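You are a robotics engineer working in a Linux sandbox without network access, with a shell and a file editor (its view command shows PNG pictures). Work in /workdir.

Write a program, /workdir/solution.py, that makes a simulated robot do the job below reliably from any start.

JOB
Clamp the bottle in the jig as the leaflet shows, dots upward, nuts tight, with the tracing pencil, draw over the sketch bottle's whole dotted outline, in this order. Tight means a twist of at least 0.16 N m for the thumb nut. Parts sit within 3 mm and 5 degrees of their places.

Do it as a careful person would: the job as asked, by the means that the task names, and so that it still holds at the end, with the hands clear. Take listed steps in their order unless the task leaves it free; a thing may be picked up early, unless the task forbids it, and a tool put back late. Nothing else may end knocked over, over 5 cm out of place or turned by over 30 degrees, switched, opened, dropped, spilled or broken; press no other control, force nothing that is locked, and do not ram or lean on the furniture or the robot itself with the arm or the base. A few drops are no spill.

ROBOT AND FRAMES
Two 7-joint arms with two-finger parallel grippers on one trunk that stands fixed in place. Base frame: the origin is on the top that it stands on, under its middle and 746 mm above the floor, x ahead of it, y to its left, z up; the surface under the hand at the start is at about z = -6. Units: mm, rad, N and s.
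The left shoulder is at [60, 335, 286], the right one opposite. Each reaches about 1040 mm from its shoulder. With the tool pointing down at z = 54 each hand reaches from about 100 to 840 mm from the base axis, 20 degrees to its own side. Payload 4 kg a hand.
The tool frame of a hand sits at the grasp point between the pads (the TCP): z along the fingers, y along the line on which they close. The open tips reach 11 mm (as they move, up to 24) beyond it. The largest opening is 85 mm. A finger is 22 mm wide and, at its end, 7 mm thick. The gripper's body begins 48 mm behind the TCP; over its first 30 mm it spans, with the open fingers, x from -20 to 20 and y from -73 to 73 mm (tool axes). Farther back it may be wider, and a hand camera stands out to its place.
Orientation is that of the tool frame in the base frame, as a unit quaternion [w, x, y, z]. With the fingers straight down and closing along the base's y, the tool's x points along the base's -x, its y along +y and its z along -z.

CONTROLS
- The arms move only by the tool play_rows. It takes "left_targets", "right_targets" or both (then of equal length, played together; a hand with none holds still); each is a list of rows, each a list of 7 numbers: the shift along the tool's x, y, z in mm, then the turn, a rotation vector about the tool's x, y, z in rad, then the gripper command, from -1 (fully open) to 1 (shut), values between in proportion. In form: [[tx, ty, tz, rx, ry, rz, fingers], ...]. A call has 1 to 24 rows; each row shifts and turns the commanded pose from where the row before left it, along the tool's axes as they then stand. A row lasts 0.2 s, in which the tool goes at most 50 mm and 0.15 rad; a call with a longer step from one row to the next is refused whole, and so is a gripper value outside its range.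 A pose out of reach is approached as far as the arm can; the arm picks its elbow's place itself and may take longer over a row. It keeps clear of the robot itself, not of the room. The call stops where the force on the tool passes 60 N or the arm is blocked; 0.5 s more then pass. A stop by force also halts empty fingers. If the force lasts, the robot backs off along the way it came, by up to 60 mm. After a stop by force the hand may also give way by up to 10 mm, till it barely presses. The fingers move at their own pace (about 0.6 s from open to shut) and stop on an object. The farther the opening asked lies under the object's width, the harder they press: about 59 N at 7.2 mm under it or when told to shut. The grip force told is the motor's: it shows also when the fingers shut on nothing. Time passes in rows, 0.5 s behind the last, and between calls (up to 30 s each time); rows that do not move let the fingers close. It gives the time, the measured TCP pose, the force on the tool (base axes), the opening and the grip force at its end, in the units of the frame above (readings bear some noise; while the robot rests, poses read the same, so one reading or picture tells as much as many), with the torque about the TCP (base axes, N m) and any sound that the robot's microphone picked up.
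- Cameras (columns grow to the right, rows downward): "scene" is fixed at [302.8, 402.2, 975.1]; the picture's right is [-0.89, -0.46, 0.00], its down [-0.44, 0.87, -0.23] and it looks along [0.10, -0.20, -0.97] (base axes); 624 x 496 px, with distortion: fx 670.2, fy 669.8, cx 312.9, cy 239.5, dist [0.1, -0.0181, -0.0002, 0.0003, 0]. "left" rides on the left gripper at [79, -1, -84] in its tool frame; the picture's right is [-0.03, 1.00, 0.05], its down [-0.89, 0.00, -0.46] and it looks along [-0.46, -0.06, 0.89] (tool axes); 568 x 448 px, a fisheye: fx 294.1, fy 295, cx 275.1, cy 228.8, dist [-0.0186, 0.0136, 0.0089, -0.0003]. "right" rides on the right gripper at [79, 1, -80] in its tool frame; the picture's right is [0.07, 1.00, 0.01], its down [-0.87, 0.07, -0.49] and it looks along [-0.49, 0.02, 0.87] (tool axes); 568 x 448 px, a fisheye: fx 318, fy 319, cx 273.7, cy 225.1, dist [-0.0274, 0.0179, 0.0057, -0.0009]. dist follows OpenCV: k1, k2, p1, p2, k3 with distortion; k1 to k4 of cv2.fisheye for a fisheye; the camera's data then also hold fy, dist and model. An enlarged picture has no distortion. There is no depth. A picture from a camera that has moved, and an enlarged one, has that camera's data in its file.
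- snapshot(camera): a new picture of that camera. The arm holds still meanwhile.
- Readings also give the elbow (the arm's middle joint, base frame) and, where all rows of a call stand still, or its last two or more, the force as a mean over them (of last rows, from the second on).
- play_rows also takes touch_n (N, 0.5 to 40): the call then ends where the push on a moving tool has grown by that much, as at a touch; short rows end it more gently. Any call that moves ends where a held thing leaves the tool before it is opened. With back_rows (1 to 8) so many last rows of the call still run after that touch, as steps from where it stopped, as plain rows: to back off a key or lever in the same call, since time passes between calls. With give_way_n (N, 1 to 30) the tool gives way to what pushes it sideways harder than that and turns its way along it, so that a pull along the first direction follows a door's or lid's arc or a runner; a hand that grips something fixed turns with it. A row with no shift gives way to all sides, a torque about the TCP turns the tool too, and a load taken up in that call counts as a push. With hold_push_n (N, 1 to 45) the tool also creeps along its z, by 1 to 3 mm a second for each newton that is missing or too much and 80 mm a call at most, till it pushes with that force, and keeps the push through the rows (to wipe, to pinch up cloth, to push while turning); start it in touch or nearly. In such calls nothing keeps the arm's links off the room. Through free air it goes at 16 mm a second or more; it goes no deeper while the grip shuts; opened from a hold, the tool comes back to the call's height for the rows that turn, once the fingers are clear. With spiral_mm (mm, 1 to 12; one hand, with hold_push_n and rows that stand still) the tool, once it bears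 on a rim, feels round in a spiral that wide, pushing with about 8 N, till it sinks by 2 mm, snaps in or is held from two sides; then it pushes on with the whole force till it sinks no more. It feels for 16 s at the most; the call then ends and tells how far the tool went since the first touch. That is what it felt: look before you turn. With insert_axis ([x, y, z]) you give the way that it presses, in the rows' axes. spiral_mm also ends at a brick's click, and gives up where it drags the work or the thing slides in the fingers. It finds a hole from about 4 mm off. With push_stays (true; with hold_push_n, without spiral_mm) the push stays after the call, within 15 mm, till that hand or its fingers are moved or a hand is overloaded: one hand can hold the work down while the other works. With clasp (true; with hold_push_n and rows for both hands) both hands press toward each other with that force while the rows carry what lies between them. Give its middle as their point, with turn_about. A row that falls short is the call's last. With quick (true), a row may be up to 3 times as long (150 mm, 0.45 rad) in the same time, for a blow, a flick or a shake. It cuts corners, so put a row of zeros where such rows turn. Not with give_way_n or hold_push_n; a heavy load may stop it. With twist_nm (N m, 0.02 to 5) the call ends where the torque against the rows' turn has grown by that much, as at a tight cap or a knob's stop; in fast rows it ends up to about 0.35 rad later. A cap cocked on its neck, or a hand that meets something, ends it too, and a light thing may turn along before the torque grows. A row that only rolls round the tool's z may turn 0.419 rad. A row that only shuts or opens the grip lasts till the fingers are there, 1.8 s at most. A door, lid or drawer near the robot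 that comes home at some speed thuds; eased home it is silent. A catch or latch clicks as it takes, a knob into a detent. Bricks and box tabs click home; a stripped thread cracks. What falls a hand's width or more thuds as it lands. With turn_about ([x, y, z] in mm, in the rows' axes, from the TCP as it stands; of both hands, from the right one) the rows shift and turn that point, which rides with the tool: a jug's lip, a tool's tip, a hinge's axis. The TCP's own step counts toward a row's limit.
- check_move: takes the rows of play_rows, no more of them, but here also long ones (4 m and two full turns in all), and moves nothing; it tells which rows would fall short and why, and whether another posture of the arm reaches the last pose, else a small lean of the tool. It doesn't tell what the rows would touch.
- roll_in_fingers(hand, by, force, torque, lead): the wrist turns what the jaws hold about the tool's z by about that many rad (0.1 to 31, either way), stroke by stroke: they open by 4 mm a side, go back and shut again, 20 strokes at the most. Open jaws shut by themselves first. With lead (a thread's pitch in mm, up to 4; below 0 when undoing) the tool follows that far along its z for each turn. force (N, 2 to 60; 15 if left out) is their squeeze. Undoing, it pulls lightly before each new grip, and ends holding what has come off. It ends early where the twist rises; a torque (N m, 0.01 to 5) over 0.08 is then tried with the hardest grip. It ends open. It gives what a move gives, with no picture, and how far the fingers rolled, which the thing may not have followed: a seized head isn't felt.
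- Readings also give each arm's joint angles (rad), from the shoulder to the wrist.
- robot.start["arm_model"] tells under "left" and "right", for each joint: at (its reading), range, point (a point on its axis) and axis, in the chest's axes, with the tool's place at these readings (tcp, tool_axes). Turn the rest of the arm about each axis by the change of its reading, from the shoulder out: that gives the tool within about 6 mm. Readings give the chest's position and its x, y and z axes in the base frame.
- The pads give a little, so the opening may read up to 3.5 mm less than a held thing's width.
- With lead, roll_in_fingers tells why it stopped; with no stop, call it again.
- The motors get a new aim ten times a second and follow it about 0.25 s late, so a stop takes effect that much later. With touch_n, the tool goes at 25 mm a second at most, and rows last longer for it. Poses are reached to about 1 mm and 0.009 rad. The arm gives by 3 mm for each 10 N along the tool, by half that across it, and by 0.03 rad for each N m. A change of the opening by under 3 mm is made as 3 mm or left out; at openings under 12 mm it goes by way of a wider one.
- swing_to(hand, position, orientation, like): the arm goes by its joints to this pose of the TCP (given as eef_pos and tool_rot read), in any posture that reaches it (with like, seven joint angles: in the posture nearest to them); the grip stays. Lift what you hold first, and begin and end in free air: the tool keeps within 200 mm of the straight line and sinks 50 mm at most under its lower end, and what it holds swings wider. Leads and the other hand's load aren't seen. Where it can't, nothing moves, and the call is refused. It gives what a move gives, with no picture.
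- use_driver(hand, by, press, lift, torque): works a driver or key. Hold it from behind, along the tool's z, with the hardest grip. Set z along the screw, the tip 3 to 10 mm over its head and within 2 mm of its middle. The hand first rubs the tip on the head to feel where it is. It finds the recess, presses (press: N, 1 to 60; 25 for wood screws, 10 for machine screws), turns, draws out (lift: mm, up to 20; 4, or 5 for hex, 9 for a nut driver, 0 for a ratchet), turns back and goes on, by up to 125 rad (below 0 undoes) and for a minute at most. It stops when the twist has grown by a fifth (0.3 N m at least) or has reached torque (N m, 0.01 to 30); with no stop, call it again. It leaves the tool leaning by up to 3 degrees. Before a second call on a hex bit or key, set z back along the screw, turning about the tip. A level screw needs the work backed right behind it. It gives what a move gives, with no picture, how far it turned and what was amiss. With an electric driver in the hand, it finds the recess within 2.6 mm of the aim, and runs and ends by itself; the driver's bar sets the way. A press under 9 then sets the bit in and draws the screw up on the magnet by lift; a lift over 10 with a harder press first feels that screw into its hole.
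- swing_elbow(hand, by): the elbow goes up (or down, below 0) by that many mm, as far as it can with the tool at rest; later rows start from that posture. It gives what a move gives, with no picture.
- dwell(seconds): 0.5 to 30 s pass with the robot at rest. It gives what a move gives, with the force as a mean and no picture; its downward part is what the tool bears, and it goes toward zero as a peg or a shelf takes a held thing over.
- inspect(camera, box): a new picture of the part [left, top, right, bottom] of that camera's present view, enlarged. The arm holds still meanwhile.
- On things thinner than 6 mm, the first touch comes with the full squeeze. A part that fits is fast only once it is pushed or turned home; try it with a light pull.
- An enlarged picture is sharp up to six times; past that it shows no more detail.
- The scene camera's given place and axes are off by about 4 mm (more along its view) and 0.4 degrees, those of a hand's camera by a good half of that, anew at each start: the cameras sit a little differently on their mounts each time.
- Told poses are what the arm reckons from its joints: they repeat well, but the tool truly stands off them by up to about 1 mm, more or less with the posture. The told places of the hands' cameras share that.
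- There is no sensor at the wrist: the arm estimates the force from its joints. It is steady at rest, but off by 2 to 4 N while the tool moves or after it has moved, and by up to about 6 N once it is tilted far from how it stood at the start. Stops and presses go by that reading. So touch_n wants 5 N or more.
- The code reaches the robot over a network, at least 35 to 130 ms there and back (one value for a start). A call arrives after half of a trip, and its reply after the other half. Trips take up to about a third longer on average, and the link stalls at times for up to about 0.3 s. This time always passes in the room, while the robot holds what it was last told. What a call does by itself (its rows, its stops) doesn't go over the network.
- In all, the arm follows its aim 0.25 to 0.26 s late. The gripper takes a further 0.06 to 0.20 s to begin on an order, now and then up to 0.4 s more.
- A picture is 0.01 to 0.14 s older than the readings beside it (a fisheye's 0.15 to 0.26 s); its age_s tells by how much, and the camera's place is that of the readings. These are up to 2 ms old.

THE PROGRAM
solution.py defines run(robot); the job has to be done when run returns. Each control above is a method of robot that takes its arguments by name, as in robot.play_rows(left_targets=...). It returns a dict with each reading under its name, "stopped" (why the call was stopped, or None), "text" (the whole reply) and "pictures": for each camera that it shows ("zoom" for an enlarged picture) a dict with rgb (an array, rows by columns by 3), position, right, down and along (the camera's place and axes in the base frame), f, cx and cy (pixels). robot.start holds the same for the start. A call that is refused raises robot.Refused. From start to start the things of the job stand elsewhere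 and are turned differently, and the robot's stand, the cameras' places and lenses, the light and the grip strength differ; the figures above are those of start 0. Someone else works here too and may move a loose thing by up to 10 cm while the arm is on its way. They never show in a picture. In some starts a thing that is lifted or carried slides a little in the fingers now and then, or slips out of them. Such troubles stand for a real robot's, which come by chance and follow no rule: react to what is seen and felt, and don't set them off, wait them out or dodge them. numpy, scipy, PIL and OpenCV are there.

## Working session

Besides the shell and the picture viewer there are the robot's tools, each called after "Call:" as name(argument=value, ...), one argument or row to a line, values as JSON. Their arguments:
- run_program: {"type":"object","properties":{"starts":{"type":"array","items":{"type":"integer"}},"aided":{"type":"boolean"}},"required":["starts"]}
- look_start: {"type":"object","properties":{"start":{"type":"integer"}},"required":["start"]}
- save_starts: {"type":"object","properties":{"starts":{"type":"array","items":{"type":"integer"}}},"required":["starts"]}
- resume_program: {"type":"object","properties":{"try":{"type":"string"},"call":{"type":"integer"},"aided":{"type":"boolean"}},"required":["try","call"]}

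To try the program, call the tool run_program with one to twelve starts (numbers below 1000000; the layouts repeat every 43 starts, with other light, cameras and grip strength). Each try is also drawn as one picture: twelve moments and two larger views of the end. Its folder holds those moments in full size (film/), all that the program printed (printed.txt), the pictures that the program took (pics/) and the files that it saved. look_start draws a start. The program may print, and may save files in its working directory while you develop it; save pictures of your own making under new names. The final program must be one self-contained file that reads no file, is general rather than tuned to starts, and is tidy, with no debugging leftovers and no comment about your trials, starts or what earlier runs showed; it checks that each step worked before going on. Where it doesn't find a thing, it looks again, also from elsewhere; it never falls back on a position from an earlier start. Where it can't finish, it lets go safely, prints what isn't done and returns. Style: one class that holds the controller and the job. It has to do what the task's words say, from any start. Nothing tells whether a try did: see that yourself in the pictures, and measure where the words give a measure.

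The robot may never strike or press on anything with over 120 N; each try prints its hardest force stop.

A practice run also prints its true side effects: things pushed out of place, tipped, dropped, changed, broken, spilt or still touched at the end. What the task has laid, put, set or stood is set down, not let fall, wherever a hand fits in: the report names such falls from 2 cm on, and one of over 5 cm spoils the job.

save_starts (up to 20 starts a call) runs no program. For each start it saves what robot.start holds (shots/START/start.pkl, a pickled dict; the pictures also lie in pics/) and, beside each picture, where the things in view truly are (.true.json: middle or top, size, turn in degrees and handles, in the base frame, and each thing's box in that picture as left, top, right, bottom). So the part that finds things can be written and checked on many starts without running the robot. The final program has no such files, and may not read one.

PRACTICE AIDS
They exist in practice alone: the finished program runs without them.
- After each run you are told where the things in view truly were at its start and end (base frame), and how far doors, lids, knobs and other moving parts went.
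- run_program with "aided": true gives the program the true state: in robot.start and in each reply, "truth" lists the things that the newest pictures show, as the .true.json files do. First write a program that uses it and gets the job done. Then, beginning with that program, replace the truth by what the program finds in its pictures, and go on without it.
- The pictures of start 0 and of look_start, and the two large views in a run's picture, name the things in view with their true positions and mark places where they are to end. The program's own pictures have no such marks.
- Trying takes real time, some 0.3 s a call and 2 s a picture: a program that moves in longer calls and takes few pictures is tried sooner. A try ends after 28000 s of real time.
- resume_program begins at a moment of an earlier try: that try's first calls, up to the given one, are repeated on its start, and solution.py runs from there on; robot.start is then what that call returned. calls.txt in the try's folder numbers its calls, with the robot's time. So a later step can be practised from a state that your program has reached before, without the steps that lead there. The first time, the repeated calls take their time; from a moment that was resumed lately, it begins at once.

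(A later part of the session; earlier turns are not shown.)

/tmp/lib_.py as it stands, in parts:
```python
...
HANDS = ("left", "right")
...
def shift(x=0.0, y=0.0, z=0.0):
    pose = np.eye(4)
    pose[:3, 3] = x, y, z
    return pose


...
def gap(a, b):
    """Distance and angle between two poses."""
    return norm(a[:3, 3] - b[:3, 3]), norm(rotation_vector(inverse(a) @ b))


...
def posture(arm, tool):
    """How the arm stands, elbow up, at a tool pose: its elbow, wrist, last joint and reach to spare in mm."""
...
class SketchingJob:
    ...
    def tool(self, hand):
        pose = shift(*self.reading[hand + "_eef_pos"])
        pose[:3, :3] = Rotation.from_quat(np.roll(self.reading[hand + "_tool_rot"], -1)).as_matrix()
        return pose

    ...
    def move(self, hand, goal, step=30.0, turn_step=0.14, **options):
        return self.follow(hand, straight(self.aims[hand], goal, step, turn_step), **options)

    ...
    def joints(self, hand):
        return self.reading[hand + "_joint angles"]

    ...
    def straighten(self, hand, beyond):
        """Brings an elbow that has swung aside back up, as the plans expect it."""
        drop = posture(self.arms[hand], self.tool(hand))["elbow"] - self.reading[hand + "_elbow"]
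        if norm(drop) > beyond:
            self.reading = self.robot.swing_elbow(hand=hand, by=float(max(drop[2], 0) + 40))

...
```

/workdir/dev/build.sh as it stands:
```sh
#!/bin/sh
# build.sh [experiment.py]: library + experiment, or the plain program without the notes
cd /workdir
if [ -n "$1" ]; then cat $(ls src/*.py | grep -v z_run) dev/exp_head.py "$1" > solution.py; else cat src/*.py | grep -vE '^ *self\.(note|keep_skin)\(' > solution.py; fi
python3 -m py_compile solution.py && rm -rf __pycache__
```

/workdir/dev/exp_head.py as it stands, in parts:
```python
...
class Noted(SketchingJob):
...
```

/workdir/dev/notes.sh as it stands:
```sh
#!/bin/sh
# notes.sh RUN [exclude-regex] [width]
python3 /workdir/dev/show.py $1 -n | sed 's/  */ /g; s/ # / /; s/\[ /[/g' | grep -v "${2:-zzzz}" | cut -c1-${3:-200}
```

```bash
cd /workdir/dev; export OMP_NUM_THREADS=1; cat joints.py; cat spy.py; python3 joints.py 041_start350 | tail -40; cat kin.py
```

```text
import json,glob,sys,numpy as np
np.set_printoptions(precision=2,suppress=True,linewidth=200)
for d in sorted(glob.glob('/workdir/runs/%s*'%sys.argv[1])):
    L=[e for e in map(json.loads,open(d+'/spy.jsonl')) if 'r' in e and 'left_joint angles' in e['r']]
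    print(d[-3:],*[np.abs([e['r'][h+'_joint angles'] for e in L]).max(0)[[0,2,4,6]] for h in('left','right')],sum(any('out of reach' in k for k in e['r']) for e in L if e['call']=='play_rows'))
    if '-v' in sys.argv:
      for a,b in zip(L,L[1:]):
        if b['call']=='swing_elbow':
            h=b['kw']['hand'];q=np.array(a['r'][h+'_joint angles'])
            if abs(q[2])>.8:print('   ',b['n'],round(b['kw']['by']),q[:3],np.array(b['r'][h+'_joint angles'])[:3])
import json,time,os,glob,numpy as np
class Spy:
    """dev-only proxy: logs every call, its reply and the picture file it made"""
    def __init__(s,robot):
        s._r=robot;s.start=robot.start;s.Refused=robot.Refused;s._f=open('spy.jsonl','w');s._n=0;s._t=time.time();s.truth=robot.start.get('truth')
        s._log('start',{},robot.start)
    def _log(s,name,kw,r):
        d={k:v for k,v in r.items() if k not in('pictures',)}
        if 'left_eef_pos' in d:d.pop('text',None)
        if r.get('truth'):s.truth=r['truth']
        if r.get('pictures'):
            fs=sorted(glob.glob('pics/*.png'),key=lambda f:int(f[5:].split('_')[0]))
            if fs:
                d['file']=fs[-1]
                for p in r['pictures'].values():p['file']=fs[-1]
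        s._f.write(json.dumps({'n':s._n,'real':round(time.time()-s._t,1),'call':name,'kw':kw,'r':d},default=lambda o:o.tolist() if hasattr(o,'tolist') else str(o))+'\n');s._f.flush()
    def note(s,*a):
        s._f.write(json.dumps({'n':s._n,'note':' '.join(str(x) for x in a)})+'\n');s._f.flush()
    def __getattr__(s,name):
        f=getattr(s._r,name)
        def g(**kw):
            s._n+=1
            try:r=f(**kw)
            except s._r.Refused as e:
                s._log(name,kw,{'refused':str(e)});raise
            s._log(name,kw,r);return r
        return g
350 [2.6  1.24 1.06 2.68] [3.06 3.04 0.85 2.79] 10
from offplan import *
import traceback
class Kin:
    """kinematic stand-in"""
    class Refused(Exception):pass
    def __init__(s,i):s.start=pickle.load(open(f'/workdir/shots/{i}/start.pkl','rb'));s.r={k:v for k,v in s.start.items() if k!='pictures'};s.r['stopped']=None;s.t=0;s.worst=(99,None)
    def play_rows(s,left_targets=None,right_targets=None,**kw):
        h='left' if left_targets else 'right';rows=left_targets or right_targets;j=s.j;T=j.aims[h];s.t+=.5+.2*len(rows)
        for r in rows:
            assert norm(np.array(r[:3]))<50.01 and norm(np.array(r[3:6]))<.1501
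            T=T@shift(*r[:3])@turn(r[3:6]);p=posture(j.arms[h],T)
            if p['spare']<0 or abs(p['roll'])>j.arms[h]['limits'][6]:j.log.append('REACH(%s %s)'%(j.step[:5]+j.step[-16:],'far' if p['spare']<0 else 'roll'))
            c=clearance(j.arms[h],T,j.opening(h),np.vstack([j.trunk,j.other_arm(h)]))
            if c<s.worst[0]:s.worst=(round(c),j.step[:12],'trunk' if clearance(j.arms[h],T,j.opening(h),j.trunk)==c else 'arm','>'.join(f.name for f in traceback.extract_stack()[-7:-3]))
        s.r=dict(s.r);s.r[h+'_eef_pos']=T[:3,3];s.r[h+'_tool_rot']=np.roll(Rotation.from_matrix(T[:3,:3]).as_quat(),1);s.r[h+'_elbow']=p['elbow'];s.r[h+'_joint angles']=[0]*6+[p['roll']]
        o=(1-r[6])*42.5;near=[j.held[h][0]] if h in j.held else [n for n,P in j.poses.items() if 'grips' in SHAPES[n] and min(norm((P@g)[:3,3]-T[:3,3]) for _,g,_ in SHAPES[n]['grips']+turning_grips(n,P))<8]
        s.r[h+'_opening']=max([o]+[40 if n==JIG else np.ptp(carried(j.held[h][1] if h in j.held else inverse(T)@j.poses[n],SHAPES[n]['skin'])[:,1]) for n in near]);return s.r
    def dwell(s,seconds):s.t+=seconds;return s.r
    def check_move(s,**k):return {'text':'ok'}
    def swing_elbow(s,hand,by):
        s.r=dict(s.r);s.r[hand+'_elbow']=posture(s.j.arms[hand],s.j.tool(hand))['elbow'];return s.r
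class Blind(SketchingJob):
    def note(s,*a):
        if a[0] in('relay','shift'):s.log.append('%s %s %.0f'%a[:3])
        if a[0]=='TROUBLE':s.log.append(f'[{s.step[:5]+s.step[-16:]}: {a[1][-24:]}]');s.dump()
        if a[0]=='screw':s.info.append('%s%.0f/%d/%s'%(a[1][0],a[2],a[3],'B' if a[4][2]>80 else 'P'))
        if a[0]=='draw':s.info.append('%s%.0f'%(a[1][0],a[2]))
    def sight(s,*a,**k):return True
    def fit_in_hand(s,h,l=0):pass
    def survey(s):[s.unwind(h) for h in HANDS]
    def search(s,n):s.lost.pop(n)
    def nut_height(s,h,n):return 0
    def tighten(s,h,n,a):s.move(h,s.poses[JIG]@a[-1])
    def trace_outline(s,h,*a):
        for p in DRAWING_BOUNDS[:4]:s.move(h,s.tip_to(h,np.subtract(p,[0,0,60.5])))
    def align_bottle(s,*a):
        s.poses[BOTTLE]=s.poses[JIG]@shift(z=60.5);s.look_down_on(carried(s.poses[BOTTLE],(25,0,26)));s.turn_bottle(1,.09)
    def holding(s,h,H):s.last=h,s.poses[JIG]@H[0][1];return super().holding(h,H)
    def press_on(s,h,g):
        s.move(h,g)
        if 'trac' in s.step:s.info.append('PRESS')
        return True
    def grip_bottle(s,h,g,w):s.move(h,g);return True
    def dump(s):
        if sum(l[0]=='[' for l in s.log)==1:pickle.dump({k:v for k,v in vars(s).items() if k!='robot'},open(s.file,'wb'))
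    def travel(s,h,g):s.last=h,g;super().travel(h,g)
def one(a):
    i,seed=a;t=time.time();R=Kin(i);j=R.j=Blind(R);j.reading=R.r;j.log=[];j.info=[];set_truth(j,lay.truth(i));rng=np.random.default_rng(seed*100+i)
    if LEAFLET not in j.poses:j.poses[LEAFLET]=LEAF17
    if seed:
        for n in rng.permutation([JIG,JIG,BELLY_CHOCK,NECK_CHOCK,BAR,*NUTS,BOTTLE,PENCIL])[:3]:
            grp={BOTTLE:[BOTTLE,REST],PENCIL:[PENCIL,PENCIL_BLOCK]}.get(n,[n])
            if any(g not in j.poses for g in grp):continue
            for _ in range(30):
                D=shift(*unit(rng.normal(size=2))*rng.uniform(30,100));S=j.kit_spheres(grp);S=S[S[:,2]<150]
                P=np.vstack([carried(D@j.poses[g],SHAPES[g]['skin']) for g in grp])
                if (cKDTree(P[:,:2]).query(S[:,:2])[0]-S[:,3]).min()>15 and norm(j.poses[JIG][:2,3]-(D@j.poses[n])[:2,3])>110*(n!=JIG):
                    for g in grp:j.poses[g]=D@j.poses[g]
                    break
    j.file=f'/tmp/fail{i}_{seed}.pkl'
    for n in KIT:
        if n not in j.poses:j.poses[n]=flat_pose(*j.free_spots(n)[-1],j.table,0)@stances(n,0)[0][0];j.move_record(n,j.poses[n])
    if seed>=100:
        n=KIT[1+(i+seed)%6];S=[s for s,_ in stances(n,1)[::2]];F=j.free_spots(n);k=rng.integers(len(S));j.log.append(f'upset {n} {k}')
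        j.poses[n]=flat_pose(*F[rng.integers(len(F))],j.table,rng.uniform(0,7))@S[k]
    for j.step,step in j.steps():
        if j.attempt(step):j.log.append('FAIL');break
    log=[l+'*%d'%j.log.count(l)*(j.log.count(l)>1) for l in dict.fromkeys(j.log)]
    return f'{i}/{seed} sim {R.t:.0f} cpu {time.time()-t:.0f} {" ".join(j.info)} worst {R.worst if R.worst[0]<-8 else R.worst[0]} '+' '.join(log[:4]+log[4:][-1:]),bool(log) or R.worst[0]<3
LEAF17=pickle.load(open('/workdir/dev/leaf17.pkl','rb'))
if __name__=='__main__':
    from multiprocessing import Pool
    seed=int(sys.argv[1]);ids=list(map(int,sys.argv[2:]))
    with Pool(2) as p:
        for s,bad in p.imap(one,[(i,seed) for i in ids or range(43)]):
            if 1:print(s,flush=True)
```

```bash
cd /workdir; cat src/h_look.py src/h_search.py
```

```text
    # ------------------------------------------------------------ close looks

    def bodies(self, without):
        """The solids and poses of the things that may screen another one."""
        poses = dict(self.poses, **{name: self.tool(hand) @ pose for hand, (name, pose) in self.held.items()})
        return [(SHAPES[name]["solids"], pose) for name, pose in poses.items() if name not in (without, REST)]

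    def riders(self, name):
        """The things that move along with one."""
        held_by = HOLDERS.get(name)
        together = held_by in self.poses and name in self.poses and gap(self.poses[held_by], self.poses[name])[0] < 20
        return self.fitted if name == JIG else [held_by] if together else []

    def move_record(self, name, pose):
        """Notes a thing's new pose, and that of what has moved along."""
        change = pose @ inverse(self.poses.get(name, pose))
        for part in self.riders(name):
            if name == JIG or abs(pose[2, 3] - self.poses[name][2, 3]) < 8:
                self.poses[part] = change @ self.poses[part]
        if name in HOLDERS:
            self.poses.setdefault(HOLDERS[name], pose @ shift(z=-PENCIL_IN_BLOCK * (name == PENCIL)))
        if name == JIG:
            self.table = pose[2, 3]
        self.poses[name] = pose

    def sight(self, hand, name, details=(), tilt=0.0):
        """Fits a thing close to where it is thought to be; tells whether it is there."""
        shape, others = SHAPES[name], self.bodies(name)
        view = self.enlarge(hand, carried(self.poses[name], shape["skin"]), 14)
        pose, support = fit_near(name, self.poses[name], view, others, 11, tilt) if view else (self.poses[name], 0)
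        self.note("sight", name, round(support, 2), (inverse(self.poses[name]) @ pose)[:3, 3], np.degrees(rotation_vector(inverse(self.poses[name]) @ pose)))
        if support < 0.45:
            return False
        closer = self.enlarge(hand, carried(pose, details)) if len(details) else None
        if closer:
            pose, _ = refine_pose(shape, pose, [closer], pose @ shift(*np.mean(details, 0)), [0.5, 0.5, 0, 0, 0, 0.002],
                                  others, reaches=(1.0, 0.8))
        self.move_record(name, pose)
        return True

    def watch(self, hand, name, details=()):
        """Looks at a thing till it is seen at rest; tells whether it is still about where it was thought to be."""
        first, last = self.poses[name], None
        for _ in range(6):
            self.rest(0.7)
            if not self.sight(hand, name, details if last is not None else ()):
                self.spoilt.append((hand, self.aims[hand]))
                self.search(name)
                if gap(first, self.poses[name])[0] > 14:
                    self.spoilt.clear()
                return False
            if last is not None and gap(last, self.poses[name])[0] < 1.0:
                break
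            last = self.poses[name]
        return gap(first, self.poses[name])[0] < 14

    def look_down_on(self, point, distance=215.0, aside=15.0):
        """Brings a hand's camera over a point, which then lies by aside mm toward the fingers; gives that hand."""
        kit, options = self.kit_spheres(), []
        for hand, yaw, lean, share in itertools.product(HANDS, np.arange(12) * np.pi / 6, (0, 0.3), (1, 0.85)):
            tool = pointing_down(0, 0, 0, yaw) @ turn(lean * Y)
            wanted = shift(*(point + share * distance * Z - carried(tool, self.mounts[hand][:3, 3] - aside * X))) @ tool
            tool = within_reach(self.arms[hand], wanted)
            margin = self.margin(hand, tool, self.opening(hand), kit)
            cost = 4 * (hand != self.busy) + 2 * gap(tool, self.aims[hand])[1] + 10 * lean - 30 * share + 0.3 * gap(tool, wanted)[0]
            options.append((margin - 200 * (margin < 0) - cost - self.doubt(hand, tool), hand, tool))
        _, hand, tool = max(options, key=lambda option: option[:2])
        self.travel(hand, tool)
        self.rest()
        return hand

    def measure_jig(self):
        """Measures the jig from above; gives the hand that looks at it."""
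        for _ in range(3):
            hand = self.look_down_on(carried(self.poses[JIG], (-10, 0, BOTTLE_IN_JIG)), 250, 45)
            if self.watch(hand, JIG):
                return hand
        raise Trouble("the jig base isn't at rest")

    def nut_height(self, hand, name):
        """How far above the clamp bar a nut sits on its stud, or None if it isn't seen there."""
        shape, others = SHAPES[name], self.bodies(name)
        pose = self.poses[JIG] @ shift(STUD_X, HOLE_OFFSET * NUT_SIDES[name], NUT_IN_JIG + 4)
        view = self.enlarge(hand, carried(pose, shape["skin"]), 14)
        if view:
            pose = search_pose(shape, pose, [view], pose, [0, 0, 9, 0, 0, 0], others)
            pose, support = refine_pose(shape, pose, [view], pose, [0.05, 0.05, 3, 0, 0, 0], others)
            self.note("nut", support, (inverse(self.poses[JIG]) @ pose)[:3, 3])
            if support > 0.4:
                self.poses[name] = pose
                return (pose - self.poses[JIG])[2, 3] - NUT_IN_JIG
        return None

    def check_hold(self, hand):
        if hand in self.held and self.opening(hand) < SHAPES[self.held[hand][0]]["width"] * 0.35:
            name, in_hand = self.held.pop(hand)
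            self.lost[name] = self.tool(hand) @ in_hand
            raise Trouble(f"the {name} slipped out of the fingers")

    def fit_in_hand(self, hand, least=0.45):
        """Finds how the held thing sits in the fingers."""
        self.check_hold(hand)
        name, expected = self.held[hand]
        shape = SHAPES[name]
        view = self.enlarge(hand, carried(self.tool(hand) @ expected, shape["skin"]), 10)
        tool, fits = view["tool"], []
        small = name in (*NUTS, PENCIL)
        for spans in ([1.5, 0, 0 if small else 1.5, 0, 0.02, 0], [10, 0, 10, 0, 0.2, 0]):
            pose = search_pose(shape, tool @ expected, [view], tool, spans)
            fits.append(refine_pose(shape, pose, [view], tool, [2, 1, 0.05 if small else 2, 0.01, 0.03, 0.01]))
        pose, support = fits[fits[1][1] > fits[0][1] + 0.08]
        self.note("in hand", name, [round(f[1], 2) for f in fits], (inverse(tool) @ pose)[:3, 3] - expected[:3, 3], np.degrees(rotation_vector(inverse(tool) @ pose @ inverse(expected))))
        if support < least:
            raise Trouble(f"the {name} doesn't sit in the fingers as it should")
        if support > 0.45:
            self.held[hand] = name, inverse(tool) @ pose

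    # ------------------------------------------------------------ finding things

    def find_leaflet(self):
        """Finds the leaflet, which also tells where the walls are. Till then the hands only draw in and turn."""
        views = []
        for least in (0.55, 0.5, 0.4):
            views += [self.snapshot(camera) for camera in ("scene", *HANDS)]
            score, pose = spot_leaflet(views, self.table)
            self.note("leaflet", score, pose[:3, 3], np.degrees(yaw_of(pose)))
            if score > least:
                self.poses[LEAFLET] = pose @ shift(y=-6)
                return
            for hand in HANDS:
                drawn_in = at_radius(self.arms[hand], at_height(self.aims[hand], 370), 300)
                self.move(hand, at_height(self.aims[hand], 370), touch_n=15)
                self.move(hand, drawn_in @ turn(-0.4 * self.arms[hand]["roll_sense"] * self.joints(hand)[6] * Z), touch_n=15)
            self.rest()
        raise Trouble("the leaflet isn't found")

    def is_vacant(self, name, pose):
        """Whether a thing can be at a pose: in nothing else, and off the table only if it has fallen onto something."""
        points = carried(pose, core(name))
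        depths = {part: depth_in(SHAPES[part], carried(inverse(place), points)).max() for part, place in self.poses.items()
                  if part not in (name, LEAFLET, HOLDERS.get(name), *self.riders(name))}
        aloft = carried(pose, SHAPES[name]["skin"])[:, 2].min() > self.table + 17
        borne = name in self.lost and any(depth > -25 for part, depth in depths.items() if part not in NUTS)
        return (max(depths.values(), default=0) < 1 and (borne or not aloft)
                and in_work_area((inverse(self.poses[LEAFLET]) @ pose)[:3, 3]))

    def recognise(self, hand, name, poses, count):
        """Of the first vacant poses, the one that enlarged views bear out best, with its support beyond chance."""
        shape, others, views, best = SHAPES[name], self.bodies(name), [], (None, 0.0)
        for pose in itertools.islice(filter(partial(self.is_vacant, name), poses), count):
            skin = carried(pose, shape["skin"])
            view = next((view for view in views if in_picture(view, project(view, skin)).all()), None)
            if view is None and len(views) < 4:
                view = self.enlarge(hand, skin, 20)
                views += [view] if view else []
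            if view:
                pose, support = fit_near(name, pose, view, others, 5)
                edges = len(edge_profiles(shape, pose, [view], pose, 1, others)[0])
                self.note("  try", name, round(support, 2), edges, pose[:3, 3], pose[2, :3], view["file"])
                best = max(best, (pose, support - 2 / np.sqrt(edges + 1)), key=lambda fit: fit[1])
        return best

    def identify(self, view, name, middle, misses):
        """Looks for a thing round a middle in a hand's view, the more openly the more looks have missed it."""
        view, poses, best = dict(view, screens=self.bodies(name)), [], (None, 0.0)
        upsets, slack = 2 if name in self.lost else int(misses > 7), 0.04 * max(0, misses - 3)
        for upset in range(upsets + 1):
            poses = poses[:2] + list(itertools.islice(spot(name, upset, view, middle, (260, 180, 90)[upset], slack), 60))
            if upset >= min(upsets, 1):
                best = max(best, self.recognise(view["camera"], name, poses, (3, 12, 40)[upset]), key=lambda fit: fit[1])
            if best[1] > 0.6:
                break
        self.note("identify", name, round(best[1], 2))
        if best[1] > 0.49:
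            self.move_record(name, best[0])
            self.lost.pop(name, None)
        return best[1] > 0.49

    def search(self, *names):
        """Looks for things from one place after another, each time where they are likeliest to be."""
        area = grid(np.arange(-640, 660, 40), np.arange(-640, 160, 40), [0])
        area = area[in_work_area(area)]
        chance = 0.05 + (np.abs(area[:, :2] - [15, -270]) < [450, 240]).all(1)
        area, missing = carried(at_height(self.poses[LEAFLET], self.table), area), list(names)
        last, spoilt = self.lost.get(names[0], self.poses.get(names[0])), list(self.spoilt)
        if last is not None:
            chance += 3000 * np.exp(-norm(area[:, :2] - last[:2, 3]) / 45)
        for look in range(16):
            if look == 6:
                chance += self.hints(missing[0], area) * chance.sum()
            middle = area[(np.exp(-(cdist(area, area) / 190) ** 2) @ chance).argmax()]
            chance *= 1 - 0.5 * (norm(area - middle) < 130)
            try:
                view = self.snapshot(self.look_down_on(middle, 380, 90))
            except Trouble:
                continue
            finally:
                self.spoilt.append((self.busy, self.last_goal))
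            self.note("look", self.busy, middle, view["file"])
            self.calibrate(self.busy)
            missing = [name for name in missing if not self.identify(view, name, middle, look)]
            if not missing:
                self.spoilt = spoilt
                return
            clear = np.mean([in_sight(view, area[None] + offset)[0][0] for offset in grid((-40, 40), (-40, 40), [0])], 0)
            chance *= 1 - 0.92 * clear ** 2 * (np.abs(area - middle).max(1) < 230)
        raise Trouble(f"the {missing[0]} isn't found")

    def hints(self, name, area):
        """Which points of the area lie by something that the scene camera might take for a thing."""
        view = self.snapshot("scene")
        poses = [pose for upset in (0, 1) for pose in
                 itertools.islice(filter(partial(self.is_vacant, name), spot(name, upset, view, area.mean(0), 600)), 2)]
        return sum(norm(area - pose[:3, 3]) < 60 for pose in poses)

    def survey(self):
        """Finds the leaflet, the kit and the table's height."""
        for hand in HANDS:
            self.calibrate(hand)
            self.unwind(hand)
        if LEAFLET not in self.poses:
            self.find_leaflet()
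        missing = [name for name in KIT if name not in self.poses]
        if missing:
            self.search(*missing)
        self.measure_jig()
        for name in KIT:
            usual = self.table + stances(name, 0)[0][0][2, 3]
            if abs(self.poses[name][2, 3] - usual) < 8:
                self.move_record(name, at_height(self.poses[name], usual))
```

```bash
cd /workdir/dev; export OMP_NUM_THREADS=1; cp -r ../src /tmp/src_ctx11a; cat > /tmp/j350.py <<'E'
import json,numpy as np
np.set_printoptions(precision=2,suppress=True,linewidth=200)
L=[e for e in map(json.loads,open('/workdir/runs/041_start350/spy.jsonl'))]
last=None;k=0
for e in L:
    if 'note' in e:
        if e['note'].startswith(('STEP','TROUBLE')):print(e['n'],e['note'][:80])
        continue
    r=e['r']
    if 'right_joint angles' not in r:continue
    q=np.array(r['right_joint angles'])
    if last is not None and (abs(q[2])>0.6 or abs(last[2])>0.6) and np.abs(q-last).max()>0.1 and k<45:
        k+=1;print(e['n'],e['call'],len(e['kw'].get('right_targets',[])),e['kw'].get('by',''),q,np.round(r['right_eef_pos']),np.round(r['right_elbow']),r.get('stopped'))
    last=q
E
python3 /tmp/j350.py; cat ed.py
```

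```text
0 STEP finding the kit 0
5 play_rows 2  [-0.79  0.6  -1.45  1.6   0.6   1.48  2.21] [ 454. -298.  301.] [ 217. -503.  636.] None
43 STEP fitting the belly chock 33
64 TROUBLE the fingers missed the belly chock
67 STEP fitting the belly chock 69
73 play_rows 7  [-0.82  0.34 -1.41  1.81  0.35  1.29  1.71] [ 378. -242.  291.] [ 144. -437.  684.] None
74 swing_elbow 0 61.41042517894277 [-0.65  0.19 -1.06  1.81  0.17  1.24  1.92] [ 378. -242.  290.] [ 113. -381.  700.] None
75 play_rows 7  [-0.19  0.18 -0.92  1.85  0.15  1.18  0.68] [ 332. -143.  273.] [ 127. -351.  701.] None
77 play_rows 7  [ 0.24  0.18 -0.8   1.9   0.15  1.12 -0.57] [257. -65. 254.] [ 132. -320.  700.] None
79 play_rows 7  [ 0.68  0.68 -0.67  1.21  0.41  1.38 -1.06] [339. 131. 250.] [ 267. -170.  616.] None
80 swing_elbow 0 60.036583756249684 [ 0.87  0.61 -0.28  1.22  0.16  1.33 -0.89] [339. 132. 250.] [ 218. -150.  632.] None
147 STEP fitting the neck chock 175
189 STEP fitting the sketch bottle 232
193 play_rows 7  [ 0.05 -0.21  0.76  1.87  0.14  1.43 -0.19] [ 226. -530.  345.] [ -23. -342.  698.] None
195 play_rows 7  [-0.43 -0.37  0.98  1.88  0.31  1.48 -0.46] [  -1. -581.  344.] [ -78. -276.  680.] None
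196 swing_elbow 0 63.15229976760065 [-0.95 -0.2   0.69  1.87  0.13  1.42 -0.19] [  -0. -581.  345.] [   8. -269.  699.] None
197 play_rows 7  [-1.19 -0.22  1.2   1.85  0.2   1.38 -0.26] [-190. -479.  328.] [  19. -253.  698.] None
198 swing_elbow 0 48.430158984361015 [-1.32 -0.17  1.13  1.85  0.15  1.36 -0.19] [-189. -479.  328.] [  35. -268.  701.] None
199 play_rows 6  [-1.88  0.5   1.11  1.67 -0.5   1.23  0.49] [-322. -558.  247.] [ -12. -525.  652.] None
200 swing_elbow 0 70.07066597355629 [-2.14  0.38  0.66  1.66 -0.27  1.15  0.26] [-322. -558.  247.] [ -33. -461.  675.] None
245 STEP turning the dots upward 320
253 STEP fitting the clamp bar 326
299 STEP fitting the first thumb nut 382
306 play_rows 7  [-1.59  0.13  0.45  1.77 -0.03  1.18 -0.01] [ -96. -671.  296.] [  53. -386.  703.] None
309 play_rows 7  [-0.3   0.17 -0.77  1.66  0.1   1.5  -1.04] [ 349. -222.  329.] [ 123. -357.  701.] None
311 play_rows 7  [ 0.43  0.56 -0.79  1.57  0.37  1.36 -1.76] [307. -12. 226.] [ 262. -246.  646.] None
312 swing_elbow 0 62.42402029640698 [ 0.69  0.46 -0.35  1.59  0.16  1.31 -1.55] [307. -13. 226.] [ 205. -218.  665.] None
357 play_rows 9  [ 0.49  0.26 -0.6   1.99  0.2   0.95  1.38] [251. -52. 201.] [ 155. -287.  693.] None
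362 STEP fitting the second thumb nut 472
364 play_rows 7  [ 0.81  0.33 -0.46  1.9   0.19  0.96  0.45] [210.  11. 194.] [ 156. -237.  685.] None
384 play_rows 7  [ 0.64  0.5  -0.62  1.93  0.38  0.83  0.59] [239.  16. 138.] [ 221. -217.  658.] None
385 swing_elbow 0 53.28829017723092 [ 0.8   0.45 -0.4   1.94  0.24  0.8   0.73] [238.  16. 137.] [ 190. -205.  666.] None
406 STEP tightening the first thumb nut 526
413 play_rows 7  [-0.68 -0.2   0.75  1.87  0.13  1.42  0.25] [  56. -590.  344.] [  -6. -286.  699.] None
415 play_rows 7  [-1.02 -0.28  0.92  1.87  0.23  1.45 -0.17] [ -99. -535.  344.] [  -5. -238.  691.] None
416 swing_elbow 0 52.54145238351555 [-1.25 -0.22  0.79  1.87  0.15  1.43 -0.06] [ -99. -535.  344.] [  27. -251.  698.] None
417 play_rows 7  [-1.68  0.2   1.12  1.77 -0.19  1.28  0.24] [-244. -513.  296.] [  41. -420.  697.] None
419 play_rows 4  [-1.94  0.45  0.97  1.67 -0.41  1.19  0.41] [-321. -559.  248.] [ -16. -501.  663.] None
420 swing_elbow 0 59.731876524667655 [-2.13  0.38  0.67  1.66 -0.27  1.14  0.26] [-321. -559.  248.] [ -30. -462.  675.] None
440 play_rows 7  [-1.87 -0.13  0.62  1.69  0.08  1.58 -0.11] [-171. -470.  390.] [  69. -279.  703.] None
442 play_rows 7  [-1.73 -0.31 -0.04  1.62 -0.02  1.83 -0.46] [  48. -503.  457.] [  75. -201.  686.] None
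473 play_rows 7  [-1.88  0.13  0.83  1.74 -0.1   1.3   0.13] [-245. -513.  312.] [  35. -384.  703.] None
475 play_rows 4  [-2.08  0.39  0.75  1.67 -0.31  1.13  0.3 ] [-322. -559.  245.] [ -26. -471.  673.] None
476 swing_elbow 0 49.82709360317165 [-2.21  0.36  0.55  1.67 -0.22  1.11  0.21] [-321. -560.  245.] [ -36. -448.  678.] None
476 TROUBLE the first thumb nut isn't between the fingers
479 STEP tightening the first thumb nut 661
489 play_rows 7  [-0.8  -0.22 -0.85  1.83 -0.17  1.44  0.27] [ 305. -250.  348.] [ -12. -267.  696.] None
491 play_rows 7  [-0.96 -0.29 -1.59  1.87 -0.3   1.27  0.42] [234. -72. 284.] [ -22. -233.  687.] None
492 swing_elbow 0 59.29416547593257 [-1.15 -0.13 -1.95  1.88 -0.13  1.21  0.2 ] [234. -72. 284.] [  23. -282.  702.] None
493 play_rows 3  [-1.41 -0.38 -2.08  2.01 -0.4   0.98  0.49] [251. -51. 187.] [  19. -172.  674.] None
494 swing_elbow 0 61.936835770975904 [-1.81 -0.25 -2.63  2.02 -0.16  0.9   0.23] [250. -50. 188.] [  69. -221.  692.] None
497 play_rows 6  [-1.54 -0.25 -2.56  1.65 -0.14  1.27  0.07] [202.  34. 293.] [  40. -223.  693.] None
502 TROUBLE the jig has moved
504 STEP tightening the first thumb nut 701
506 play_rows 7  [-1.75 -0.23 -2.62  2.   -0.15  0.94  0.98] [232. -40. 200.] [  61. -228.  694.] None
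508 play_rows 2  [-1.78 -0.24 -2.62  2.05 -0.16  0.88  1.13] [235. -53. 184.] [  65. -225.  694.] None
515 play_rows 14  [-1.81 -0.35 -2.64  2.14 -0.26  0.71  1.24] [234. -52. 131.] [  77. -183.  680.] None
528 play_rows 9  [-1.58 -0.47 -2.33  2.17 -0.54  0.7   0.32] [233. -53. 109.] [  46. -135.  659.] None
529 swing_elbow 0 60.20858351075651 [-1.86 -0.39 -2.7   2.17 -0.28  0.62  0.05] [234. -52. 109.] [  89. -168.  674.] None
549 play_rows 9  [-1.81 -0.4  -2.64  2.17 -0.31  0.63  1.28] [234. -52. 109.] [  83. -164.  672.] None
685 STEP tightening the second thumb nut 999
871 STEP tracing the outline 1312
926 TROUBLE the right hand was stopped on its way
928 STEP tracing the outline 1386
984 TROUBLE the right hand was stopped on its way
985 STEP tracing the outline 1476
1107 TROUBLE the right hand was stopped on its way
1108 STEP tracing the outline 1708
1110 TROUBLE the right hand was stopped on its way
1113 TROUBLE the right hand was stopped on its way
1116 TROUBLE the right hand was stopped on its way
1119 TROUBLE the right hand was stopped on its way
1122 TROUBLE the right hand was stopped on its way
1125 TROUBLE the right hand was stopped on its way
1128 TROUBLE the right hand was stopped on its way
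def edit(p,*pairs):
    p='/workdir/'+p;s=open(p).read()
    for a,b in pairs:
        assert a in s,(p,a);s=s.replace(a,b,1)
    open(p,'w').write(s)
def between(p,a,b,new):
    p='/workdir/'+p;s=open(p).read();i=s.index(a);k=s.index(b,i+1) if b else len(s);open(p,'w').write(s[:i]+new+s[k:])
```

```bash
cd /workdir/dev; export OMP_NUM_THREADS=1; cat > x_flip.py <<'E'
def run(robot):
    robot=Spy(robot);j=Noted(robot)
    for h in HANDS:print(h,np.array(robot.start['arm_model'][h]['axis'])[:3].ravel(),np.array(robot.start['arm_model'][h]['range'])[:,1])
    def swing(h,like):
        T=j.tool(h);t=j.reading['time']
        try:j.reading=robot.swing_to(hand=h,position=T[:3,3].tolist(),orientation=list(j.reading[h+'_tool_rot']),like=[float(x) for x in like])
        except robot.Refused as e:print('refused',e);return
        j.aims[h]=j.tool(h)
        print(h,np.array(like),'->',np.array(j.joints(h)),np.array(gap(T,j.tool(h))),round(j.reading['time']-t,1),j.reading['stopped'])
    for h,s in(('right',-1),('left',1)):
        for x,z in((400,330),(480,300),(330,330)):
            j.move(h,shift(*(np.array([x,s*300,z])-j.aims[h][:3,3]))@j.aims[h]);j.straighten(h,10)
            q=np.array(j.joints(h));print(h,q)
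            swing(h,[q[0]-q[2]-2.2,-q[1],-2.2,q[3],0,q[5],q[6]])
            q=np.array(j.joints(h))
            swing(h,[q[0]-q[2],q[1]*np.cos(q[2]),0,q[3],0,q[5],posture(j.arms[h],j.tool(h))['roll']])
    print(j.reading['text'][:300])
E
./build.sh dev/x_flip.py
```

```text
(no output)
```

Call:
run_program(
  starts=[3],
  aided=true,
)

```text
start 3: the program ran to its end; ended at 94 s after 20 calls; force stops 0; side effects: none; picture: runs/042_start3/film.png
truly, at the start (base frame, mm): jig base middle [269.0, -247.0, 41.0], turned -90.0 degrees; belly chock middle [102.0, -77.0, 6.0], turned 156.0 degrees; neck chock middle [370.0, -473.0, 11.0], turned -169.0 degrees; sketch bottle middle [164.0, -559.0, 30.0], turned -121.0 degrees; clamp bar middle [386.0, -263.0, 3.0], turned -50.0 degrees; thumb nut middle [389.0, -126.0, -2.0], turned 123.0 degrees; thumb nut middle [319.0, 101.0, -2.0], turned -146.0 degrees; tracing pencil middle [234.0, -416.0, 59.0], turned 27.0 degrees; sketching leaflet middle [578.0, -173.0, 119.0], turned -77.0 degrees; pencil block middle [234.0, -416.0, 14.0], turned -100.0 degrees; bottle rest middle [172.0, -564.0, 8.0], turned 149.0 degrees; art brush middle [562.0, -841.0, 121.0], turned -121.0 degrees; art brush middle [593.0, -825.0, 119.0], turned -44.0 degrees; art brush middle [591.0, -837.0, 120.0], turned -37.0 degrees; art brush middle [574.0, -845.0, 120.0], turned -89.0 degrees; acrylic tub middle [683.0, -684.0, 31.0], turned -78.0 degrees
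truly, at the end (base frame, mm): jig base middle [269.0, -247.0, 41.0], turned -90.0 degrees; belly chock middle [102.0, -77.0, 6.0], turned 156.0 degrees; neck chock middle [370.0, -473.0, 11.0], turned -169.0 degrees; sketch bottle middle [164.0, -559.0, 30.0], turned -121.0 degrees; clamp bar middle [386.0, -263.0, 3.0], turned -50.0 degrees; thumb nut middle [389.0, -126.0, -2.0], turned 123.0 degrees; thumb nut middle [319.0, 101.0, -2.0], turned -146.0 degrees; tracing pencil middle [234.0, -416.0, 59.0], turned 27.0 degrees; pencil block middle [234.0, -416.0, 14.0], turned -100.0 degrees; sketching leaflet middle [578.0, -173.0, 119.0], turned -77.0 degrees
left [ 0.    0.   -1.    0.74  0.67  0.    0.42 -0.46  0.78] [3.05 2.2  3.05 2.53 3.05 2.04 3.05]
right [ 0.    0.    1.   -0.21  0.98  0.   -0.25 -0.06 -0.97] [3.05 2.2  3.05 2.53 3.05 2.04 3.05]
right [ 1.17  0.12  1.23  1.73 -0.12  1.37 -3.06]
right [-2.26 -0.12 -2.2   1.73  0.    1.37 -3.06] -> [-2.2  -0.18 -2.06  1.68 -0.15  1.39 -2.99] [0.54 0.01] 9.2 None
right [-0.14  0.08  0.    1.68  0.    1.39  3.07] -> [-0.01  0.09 -0.11  1.69  0.01  1.37  3.04] [0.55 0.01] 18.1 None
right [-0.01  0.29 -0.11  1.55  0.04  1.31  3.03]
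right [-2.1  -0.29 -2.2   1.55  0.    1.31  3.03] -> [-0.72  0.8  -1.61  1.52  0.8   1.64  2.3 ] [0.58 0.  ] 4.6 None
right [ 0.89 -0.03  0.    1.52  0.    1.64  3.08] -> [ 0.04  0.29 -0.04  1.54  0.01  1.31  3.06] [0.62 0.  ] 4.8 None
right [ 0.03 -0.09 -0.07  1.87 -0.    1.36  3.04]
right [-2.1   0.09 -2.2   1.87  0.    1.36  3.04] -> [-1.93  0.13 -2.1   1.84  0.11  1.36  2.94] [0.2  0.01] 6.0 None
right [ 0.17 -0.06  0.    1.84  0.    1.36  3.06] -> [ 0.1  -0.09 -0.    1.87 -0.    1.36  3.04] [0.32 0.  ] 6.2 None
left [ 0.25  0.08  0.18  1.71 -0.02  1.36  3.08]
left [-2.14 -0.08 -2.2   1.71  0.    1.36  3.08] -> [-0.96  0.3  -1.35  1.68  0.3   1.4   2.72] [0.93 0.  ] 4.7 None
left [0.38 0.07 0.   1.68 0.   1.4  3.07] -> [0.09 0.08 0.01 1.7  0.01 1.36 3.05] [0.14 0.01] 4.4 None
left [ 0.07  0.28  0.01  1.55 -0.    1.31  3.08]
left [-2.13 -0.28 -2.2   1.55  0.    1.31  3.08] -> [-0.73  0.8  -1.61  1.52  0.8   1.64  2.3 ] [0.46 0.  ] 4.8 None
left [ 0.89 -0.03  0.    1.52  0.    1.64  3.09] -> [ 0.03  0.28 -0.05  1.55  0.02  1.31  3.06] [0.42 0.01] 4.8 None
left [ 0.02 -0.09 -0.08  1.87 -0.01  1.36  3.04]
left [-2.1   0.09 -2.2   1.87  0.    1.36  3.04] -> [-1.9   0.14 -2.1   1.85  0.13  1.36  2.91] [0.24 0.  ] 6.0 None
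left [ 0.2  -0.07  0.    1.85  0.    1.36  3.04] -> [ 0.12 -0.09  0.    1.87  0.01  1.36  3.02] [0.67 0.  ] 6.3 None
time: 94.4
left_eef_pos: [329.3, 299.1, 331.1]
left_tool_rot: [0.003, -0.001, 1.0, 0.004]
left_wrist_force: [-0.5, 1.3, -0.4]
left_torque: [-0.19, -0.02, 0.07]
left_opening: 85.3
left_finger_force: 0.1
left_joint angles: [0.12, -0.091, 0.002, 1.868, 0.01, 1.36, 3.019]
left_elbow: [23.0, 340.2, 705.0
```

```bash
cd /workdir/dev; export OMP_NUM_THREADS=1; cat > /tmp/j350.py <<'E'
import json,sys,numpy as np
np.set_printoptions(precision=2,suppress=True,linewidth=200)
run,h,a,b=sys.argv[1],sys.argv[2],int(sys.argv[3]),int(sys.argv[4])
L=[e for e in map(json.loads,open(f'/workdir/runs/{run}/spy.jsonl'))]
last=None;k=0
for e in L:
    if not a<=e['n']<=b:continue
    if 'note' in e:
        if e['note'].startswith(('STEP','TROUBLE','draw','screw')):print(e['n'],e['note'][:120])
        continue
    r=e['r']
    if h+'_joint angles' not in r:continue
    q=np.array(r[h+'_joint angles'])
    if last is None or np.abs(q-last).max()>0.06 or r.get('stopped'):
        k+=1;print(e['n'],e['call'][:7],len(e['kw'].get(h+'_targets',[])),round(e['kw'].get('by',0)),q,np.round(r[h+'_eef_pos']),np.round(r[h+'_elbow']),(r.get('stopped') or '')[:40],[k[:60] for k in r if 'lean' in k or 'reach' in k])
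    last=q
E
cp /tmp/j350.py /workdir/dev/jt.py; python3 jt.py 041_start350 right 871 990; grep -n leant ../runs/041_start355/spy.jsonl | cut -c1-30
```

```text
871 play_ro 4 0 [-1.5  -0.53 -2.11  1.84 -0.52  1.07 -0.04] [278.   2. 184.] [  29. -116.  647.]  []
871 STEP tracing the outline 1312
873 play_ro 6 0 [-0.95 -0.33 -2.02  1.98 -0.35  1.03 -0.39] [126.  -2. 211.] [ -35. -223.  682.]  []
874 swing_e 0 58 [-1.33 -0.21 -2.53  1.99 -0.15  0.97 -0.61] [126.  -2. 211.] [  21. -244.  696.]  ['right hand out of reach, approached as far as the arm can']
883 play_ro 7 0 [-1.48 -0.27 -2.6   1.97 -0.17  0.94  0.26] [154.   8. 197.] [  32. -218.  691.]  []
885 play_ro 7 0 [-1.57 -0.34 -2.6   1.93 -0.22  0.93  1.28] [188.  18. 182.] [  43. -186.  681.]  []
886 swing_e 0 47 [-1.65 -0.33 -2.7   1.94 -0.18  0.92  1.23] [189.  17. 182.] [  53. -192.  684.]  ['right hand out of reach, approached as far as the arm can']
887 play_ro 4 0 [-1.62 -0.46 -2.62  2.   -0.33  0.77  1.66] [199.  19. 125.] [  53. -141.  662.]  []
888 swing_e 0 49 [-1.74 -0.43 -2.78  2.   -0.23  0.74  1.56] [199.  19. 126.] [  73. -152.  667.]  ['right hand out of reach, approached as far as the arm can']
889 play_ro 16 0 [-1.68 -0.58 -2.67  2.06 -0.46  0.6   1.78] [198.  19.  65.] [ 67. -96. 636.]  []
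902 play_ro 4 0 [-1.68 -0.63 -2.66  1.97 -0.44  0.74  1.76] [194.  23.  65.] [ 71. -80. 625.]  []
904 play_ro 7 0 [-1.64 -0.51 -2.61  1.91 -0.34  0.9   1.67] [194.  23. 126.] [  57. -121.  651.]  []
905 play_ro 5 0 [-1.69 -0.3  -2.56  1.88 -0.2   1.01  1.83] [242.  -6. 211.] [  58. -202.  687.]  []
915 play_ro 7 0 [-1.68  0.13 -2.55  1.85  0.07  1.4   1.46] [ 227. -132.  340.] [  38. -379.  704.]  []
917 play_ro 7 0 [-2.01  0.15 -2.29  1.84  0.1   1.4   1.11] [ 314. -275.  340.] [  21. -376.  703.]  []
919 play_ro 7 0 [-2.35  0.22 -2.08  1.84  0.18  1.41  0.7 ] [ 294. -441.  340.] [ -10. -380.  698.]  []
921 play_ro 7 0 [-2.73  0.34 -1.98  1.84  0.3   1.46  0.23] [ 177. -562.  339.] [ -68. -370.  685.]  []
922 swing_e 0 59 [-3.02  0.2  -2.09  1.84  0.17  1.41  0.44] [ 178. -562.  339.] [ -19. -324.  699.]  ['right hand out of reach, approached as far as the arm can']
923 play_ro 7 0 [-3.06  0.61 -2.05  1.84  0.53  1.61 -0.45] [  11. -585.  340.] [-176. -334.  634.]  []
925 play_ro 7 0 [-3.06  1.04 -2.37  1.84  0.74  2.05 -1.31] [-101. -533.  340.] [-301. -343.  502.]  ['right hand out of reach, approached as far as the arm can']
926 TROUBLE the right hand was stopped on its way
928 STEP tracing the outline 1386
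960 draw left 6.578687269154926 [ 0.01  0.   -1.  ] [-0.78  0.06 -0.62] [78.68 -0.47 65.78] 52.0
969 play_ro 7 0 [-2.37  0.8  -2.13  2.05  0.65  1.58 -1.44] [ 151. -545.  282.] [-163. -526.  584.]  []
970 swing_e 0 158 [-2.95  0.31 -2.05  2.05  0.29  1.25 -0.74] [ 151. -545.  282.] [ -65. -340.  688.]  ['right hand out of reach, approached as far as the arm can']
971 play_ro 7 0 [-2.34  0.24 -2.34  2.17  0.16  1.15 -0.86] [ 265. -346.  258.] [ -18. -388.  695.]  []
973 play_ro 7 0 [-1.76  0.27 -2.71  2.21  0.07  1.13 -0.89] [ 166. -166.  263.] [  22. -435.  692.]  []
975 play_ro 7 0 [-1.05  0.27 -2.7   2.09  0.13  1.2  -0.96] [  55. -106.  299.] [  99. -435.  692.]  []
977 play_ro 7 0 [-0.83  0.08 -2.43  1.89  0.05  1.27  0.04] [ 46. -45. 318.] [  68. -363.  706.]  []
979 play_ro 7 0 [-0.96 -0.13 -2.46  1.65 -0.08  1.4   1.08] [ 33.  16. 338.] [  14. -293.  703.]  []
981 play_ro 7 0 [-1.18 -0.58 -2.64  1.43  0.12  1.45  1.26] [ 96.  88. 243.] [ -47. -120.  635.]  []
982 swing_e 0 51 [-1.26 -0.56 -2.79  1.43  0.18  1.46  1.19] [ 96.  88. 243.] [ -26. -120.  641.]  ['right hand out of reach, approached as far as the arm can']
983 play_ro 7 0 [-1.32 -0.62 -3.04  1.34  0.26  1.54  1.11] [ 48. 103. 236.] [-18. -98. 628.]  ['right hand out of reach, approached as far as the arm can']
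984 TROUBLE the right hand was stopped on its way
985 STEP tracing the outline 1476
986 play_ro 7 0 [-0.96  0.17 -2.63  1.74  0.1   1.58  0.68] [ 47. -91. 386.] [  85. -395.  701.]  []
988 play_ro 7 0 [-0.45  0.18 -2.67  1.75  0.08  1.58  1.05] [ -74. -139.  385.] [ 118. -377.  700.]  []
990 play_ro 5 0 [-0.01  0.19 -2.65  1.78  0.09  1.53  1.26] [-145. -206.  377.] [ 135. -348.  700.]  []
1171:{"n": 967, "real": 2385.4
1199:{"n": 988, "real": 2421.0
```

```bash
cd /workdir/dev; export OMP_NUM_THREADS=1; python3 jt.py 041_start355 left 955 1000 | cut -c1-150; ./notes.sh 041_start355 | grep -E "TROUBLE|STEP|draw|hold" | tail -12; ./notes.sh 041_start367 | grep -E -A3 "idle|twists|run down" | cut -c1-900 | tail -30
```

```text
955 play_ro 0 0 [ 1.03  0.93  0.1   1.87  0.72 -0.84  1.25] [ 325. -306.   95.] [238.  44. 537.]  []
965 play_ro 4 0 [ 1.04  0.9   0.09  1.87  0.73 -0.78  1.22] [ 324. -304.   96.] [233.  48. 546.]  []
966 play_ro 7 0 [ 0.96  0.66  0.09  2.04  0.9  -0.76  1.13] [ 319. -243.  175.] [214. 121. 617.]  []
967 play_ro 7 0 [ 0.36  0.65 -0.88  2.04  1.42  0.16  0.03] [ 282. -168.  164.] [298. 250. 624.] stopped in row 7 (left hand): the arm wa ['the left u
968 swing_e 0 78 [ 0.44  0.59 -0.74  2.04  1.1   0.07  0.31] [ 282. -168.  164.] [272. 238. 638.]  ['left hand out of reach, approached as far as the 
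968 TROUBLE the left hand was stopped on its way
970 STEP tracing the outline 1395
988 play_ro 7 0 [ 0.18  0.48 -1.1   2.    0.54  0.64  0.12] [257. -60. 196.] [247. 305. 662.]  ['the left upper arm leant on something, up to 30 N']
989 swing_e 0 71 [ 0.59  0.3  -0.48  2.01 -0.02  0.56  0.65] [257. -59. 196.] [163. 268. 689.]  ['left hand out of reach, approached as far as the arm
990 play_ro 7 0 [ 0.7   0.11 -0.33  1.95  0.04  1.08 -0.04] [233.  61. 248.] [ 99. 305. 704.]  []
481 hold [1.4 3.6 20.5] [-0.86 -2.7 -3.66] 0.0
612 STEP tightening the second thumb nut 899
646 hold [-0.2 6.2 21.5] [-0.35 -0.6 -3.35] 0.0
837 STEP tracing the outline 1221
893 draw right -47.964100804271936 [0.17 -0.32 -0.93] [0. 0.87 -0.5 ] [-28. -17.52 99.62] 0
912 hold [1. 4.9 19.9] [-0.49 -1.02 -1.48] 0.0
968 TROUBLE the left hand was stopped on its way
970 STEP tracing the outline 1395
1046 draw left -46.69917401273483 [0.05 0.23 -0.97] [0.34 -0.59 -0.73] [-32.23 7.32 106.71] 0
1066 hold [-2.5 0. 19.9] [-0.04 -0.05 -1.12] 0.0
1677 STEP putting the pencil back 2066
1702 STEP checking the bottle 2096
617 run down 0.6165984154664566 0
630 idle [[-0.59 -0.51 -0.43 -0.35 -0.27 -0.19 -0.11 -0.04 0.05 0.13 0.2 0.28]
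 [0.11 0.07 0.14 -0.13 -0.14 -0.07 -0.2 -0.1 -0.05 -0.06 -0.02 0.07]]
698 twists [0.03 0.06 -0.17 0.06 0.11 0.07 0.15 0.02 -0.07 0.08 -0.02 -0.13 -0.23 -0.19 -0.22 0.12 0.01 0. 0.24 0.22 -0.04 0.14 -0.01 -0.08 -0.18 -0.24 -0.16 0.01 -0.05 -0.01 0.14 0.1 0.14
 0.06 -0.09 -0.12 -0.07 -0.07 0.01 -0.06 0.12 -0.02 0.11 0.37 0.28 0.2 0.09 -0.2 0.1 0.1 0.2 0.48 0.38]
698 tight 0.2911677892397476
711 STEP tightening the second thumb nut 976
--
799 run down 0.966267782554405 0
812 idle [[-0.61 -0.53 -0.45 -0.37 -0.29 -0.21 -0.13 -0.06 0.02 0.12 0.2 0.28]
 [0.06 0.09 0.03 -0.03 -0.12 -0.26 -0.14 0.01 -0.02 0.13 0.07 -0.17]]
1067 twists [-0.12 -0.07 -0.01 0.06 0.08 0.3 -0.08 -0.06 -0.04 -0.21 -0.12 0.17 -0.28 -0.16 -0.18 -0.13 -0.08 0.09 -0.09 -0.13 -0.17 -0.25 -0.07 0.06 -0.18 -0.25 -0.27 -0.18 0.01 -0. -0.11 -0.15 -0.1
 -0.36 -0.18 0.19 -0.21 -0.07 -0.08 -0.06 0.08 0.34 0.3 0.22 0.27 -0.11 0.01 0.32 -0.05 0.17 0.26 0.13 0.12 0.07 0.28 0.21 0.1 -0.03 -0.04 0.16 -0.11 0.12 0.11 0.09 0.21 0.24
 0.36 0.14 0.19 0.03 -0.07 0.32 -0.05 0.15 0.1 0.07 0.04 0.13 0.18 0.27 0.18 0.04 -0.3 0.18 -0.14 0.12 0.17 0.29 0.1 0.13 0.3 0.14 0.2 0.06 -0.18 0.09 -0.03 0.08 0.32
 0.08 0.12 0.22 0.12 0.17 0.1 -0.09 -0.21 0.03 -0.06 -0.02 0.14 0.15 0.11 0.17 0.09 0.16 0.12 -0.17 -0.08 0.04 -0.06 0.12 0.33 0.36 0.18 0.13 0.24 0.2 0.07 0.04 0.06 0.13
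--
1113 run down 0.966267782554405 0
1126 idle [[-1.46 -1.38 -1.3 -1.22 -1.14 -1.06 -0.98 -0.9 -0.82 -0.74 -0.66 -0.58]
 [0.03 -0.09 -0.05 -0.13 -0.1 -0.1 -0.02 -0.03 0.19 -0.06 -0.04 -0.2 ]]
1133 twists [0.27 0.46 0.24 0.25]
1133 tight 0.3042211538461539
1147 STEP tracing the outline 1527
1148 saved tra.pkl
```

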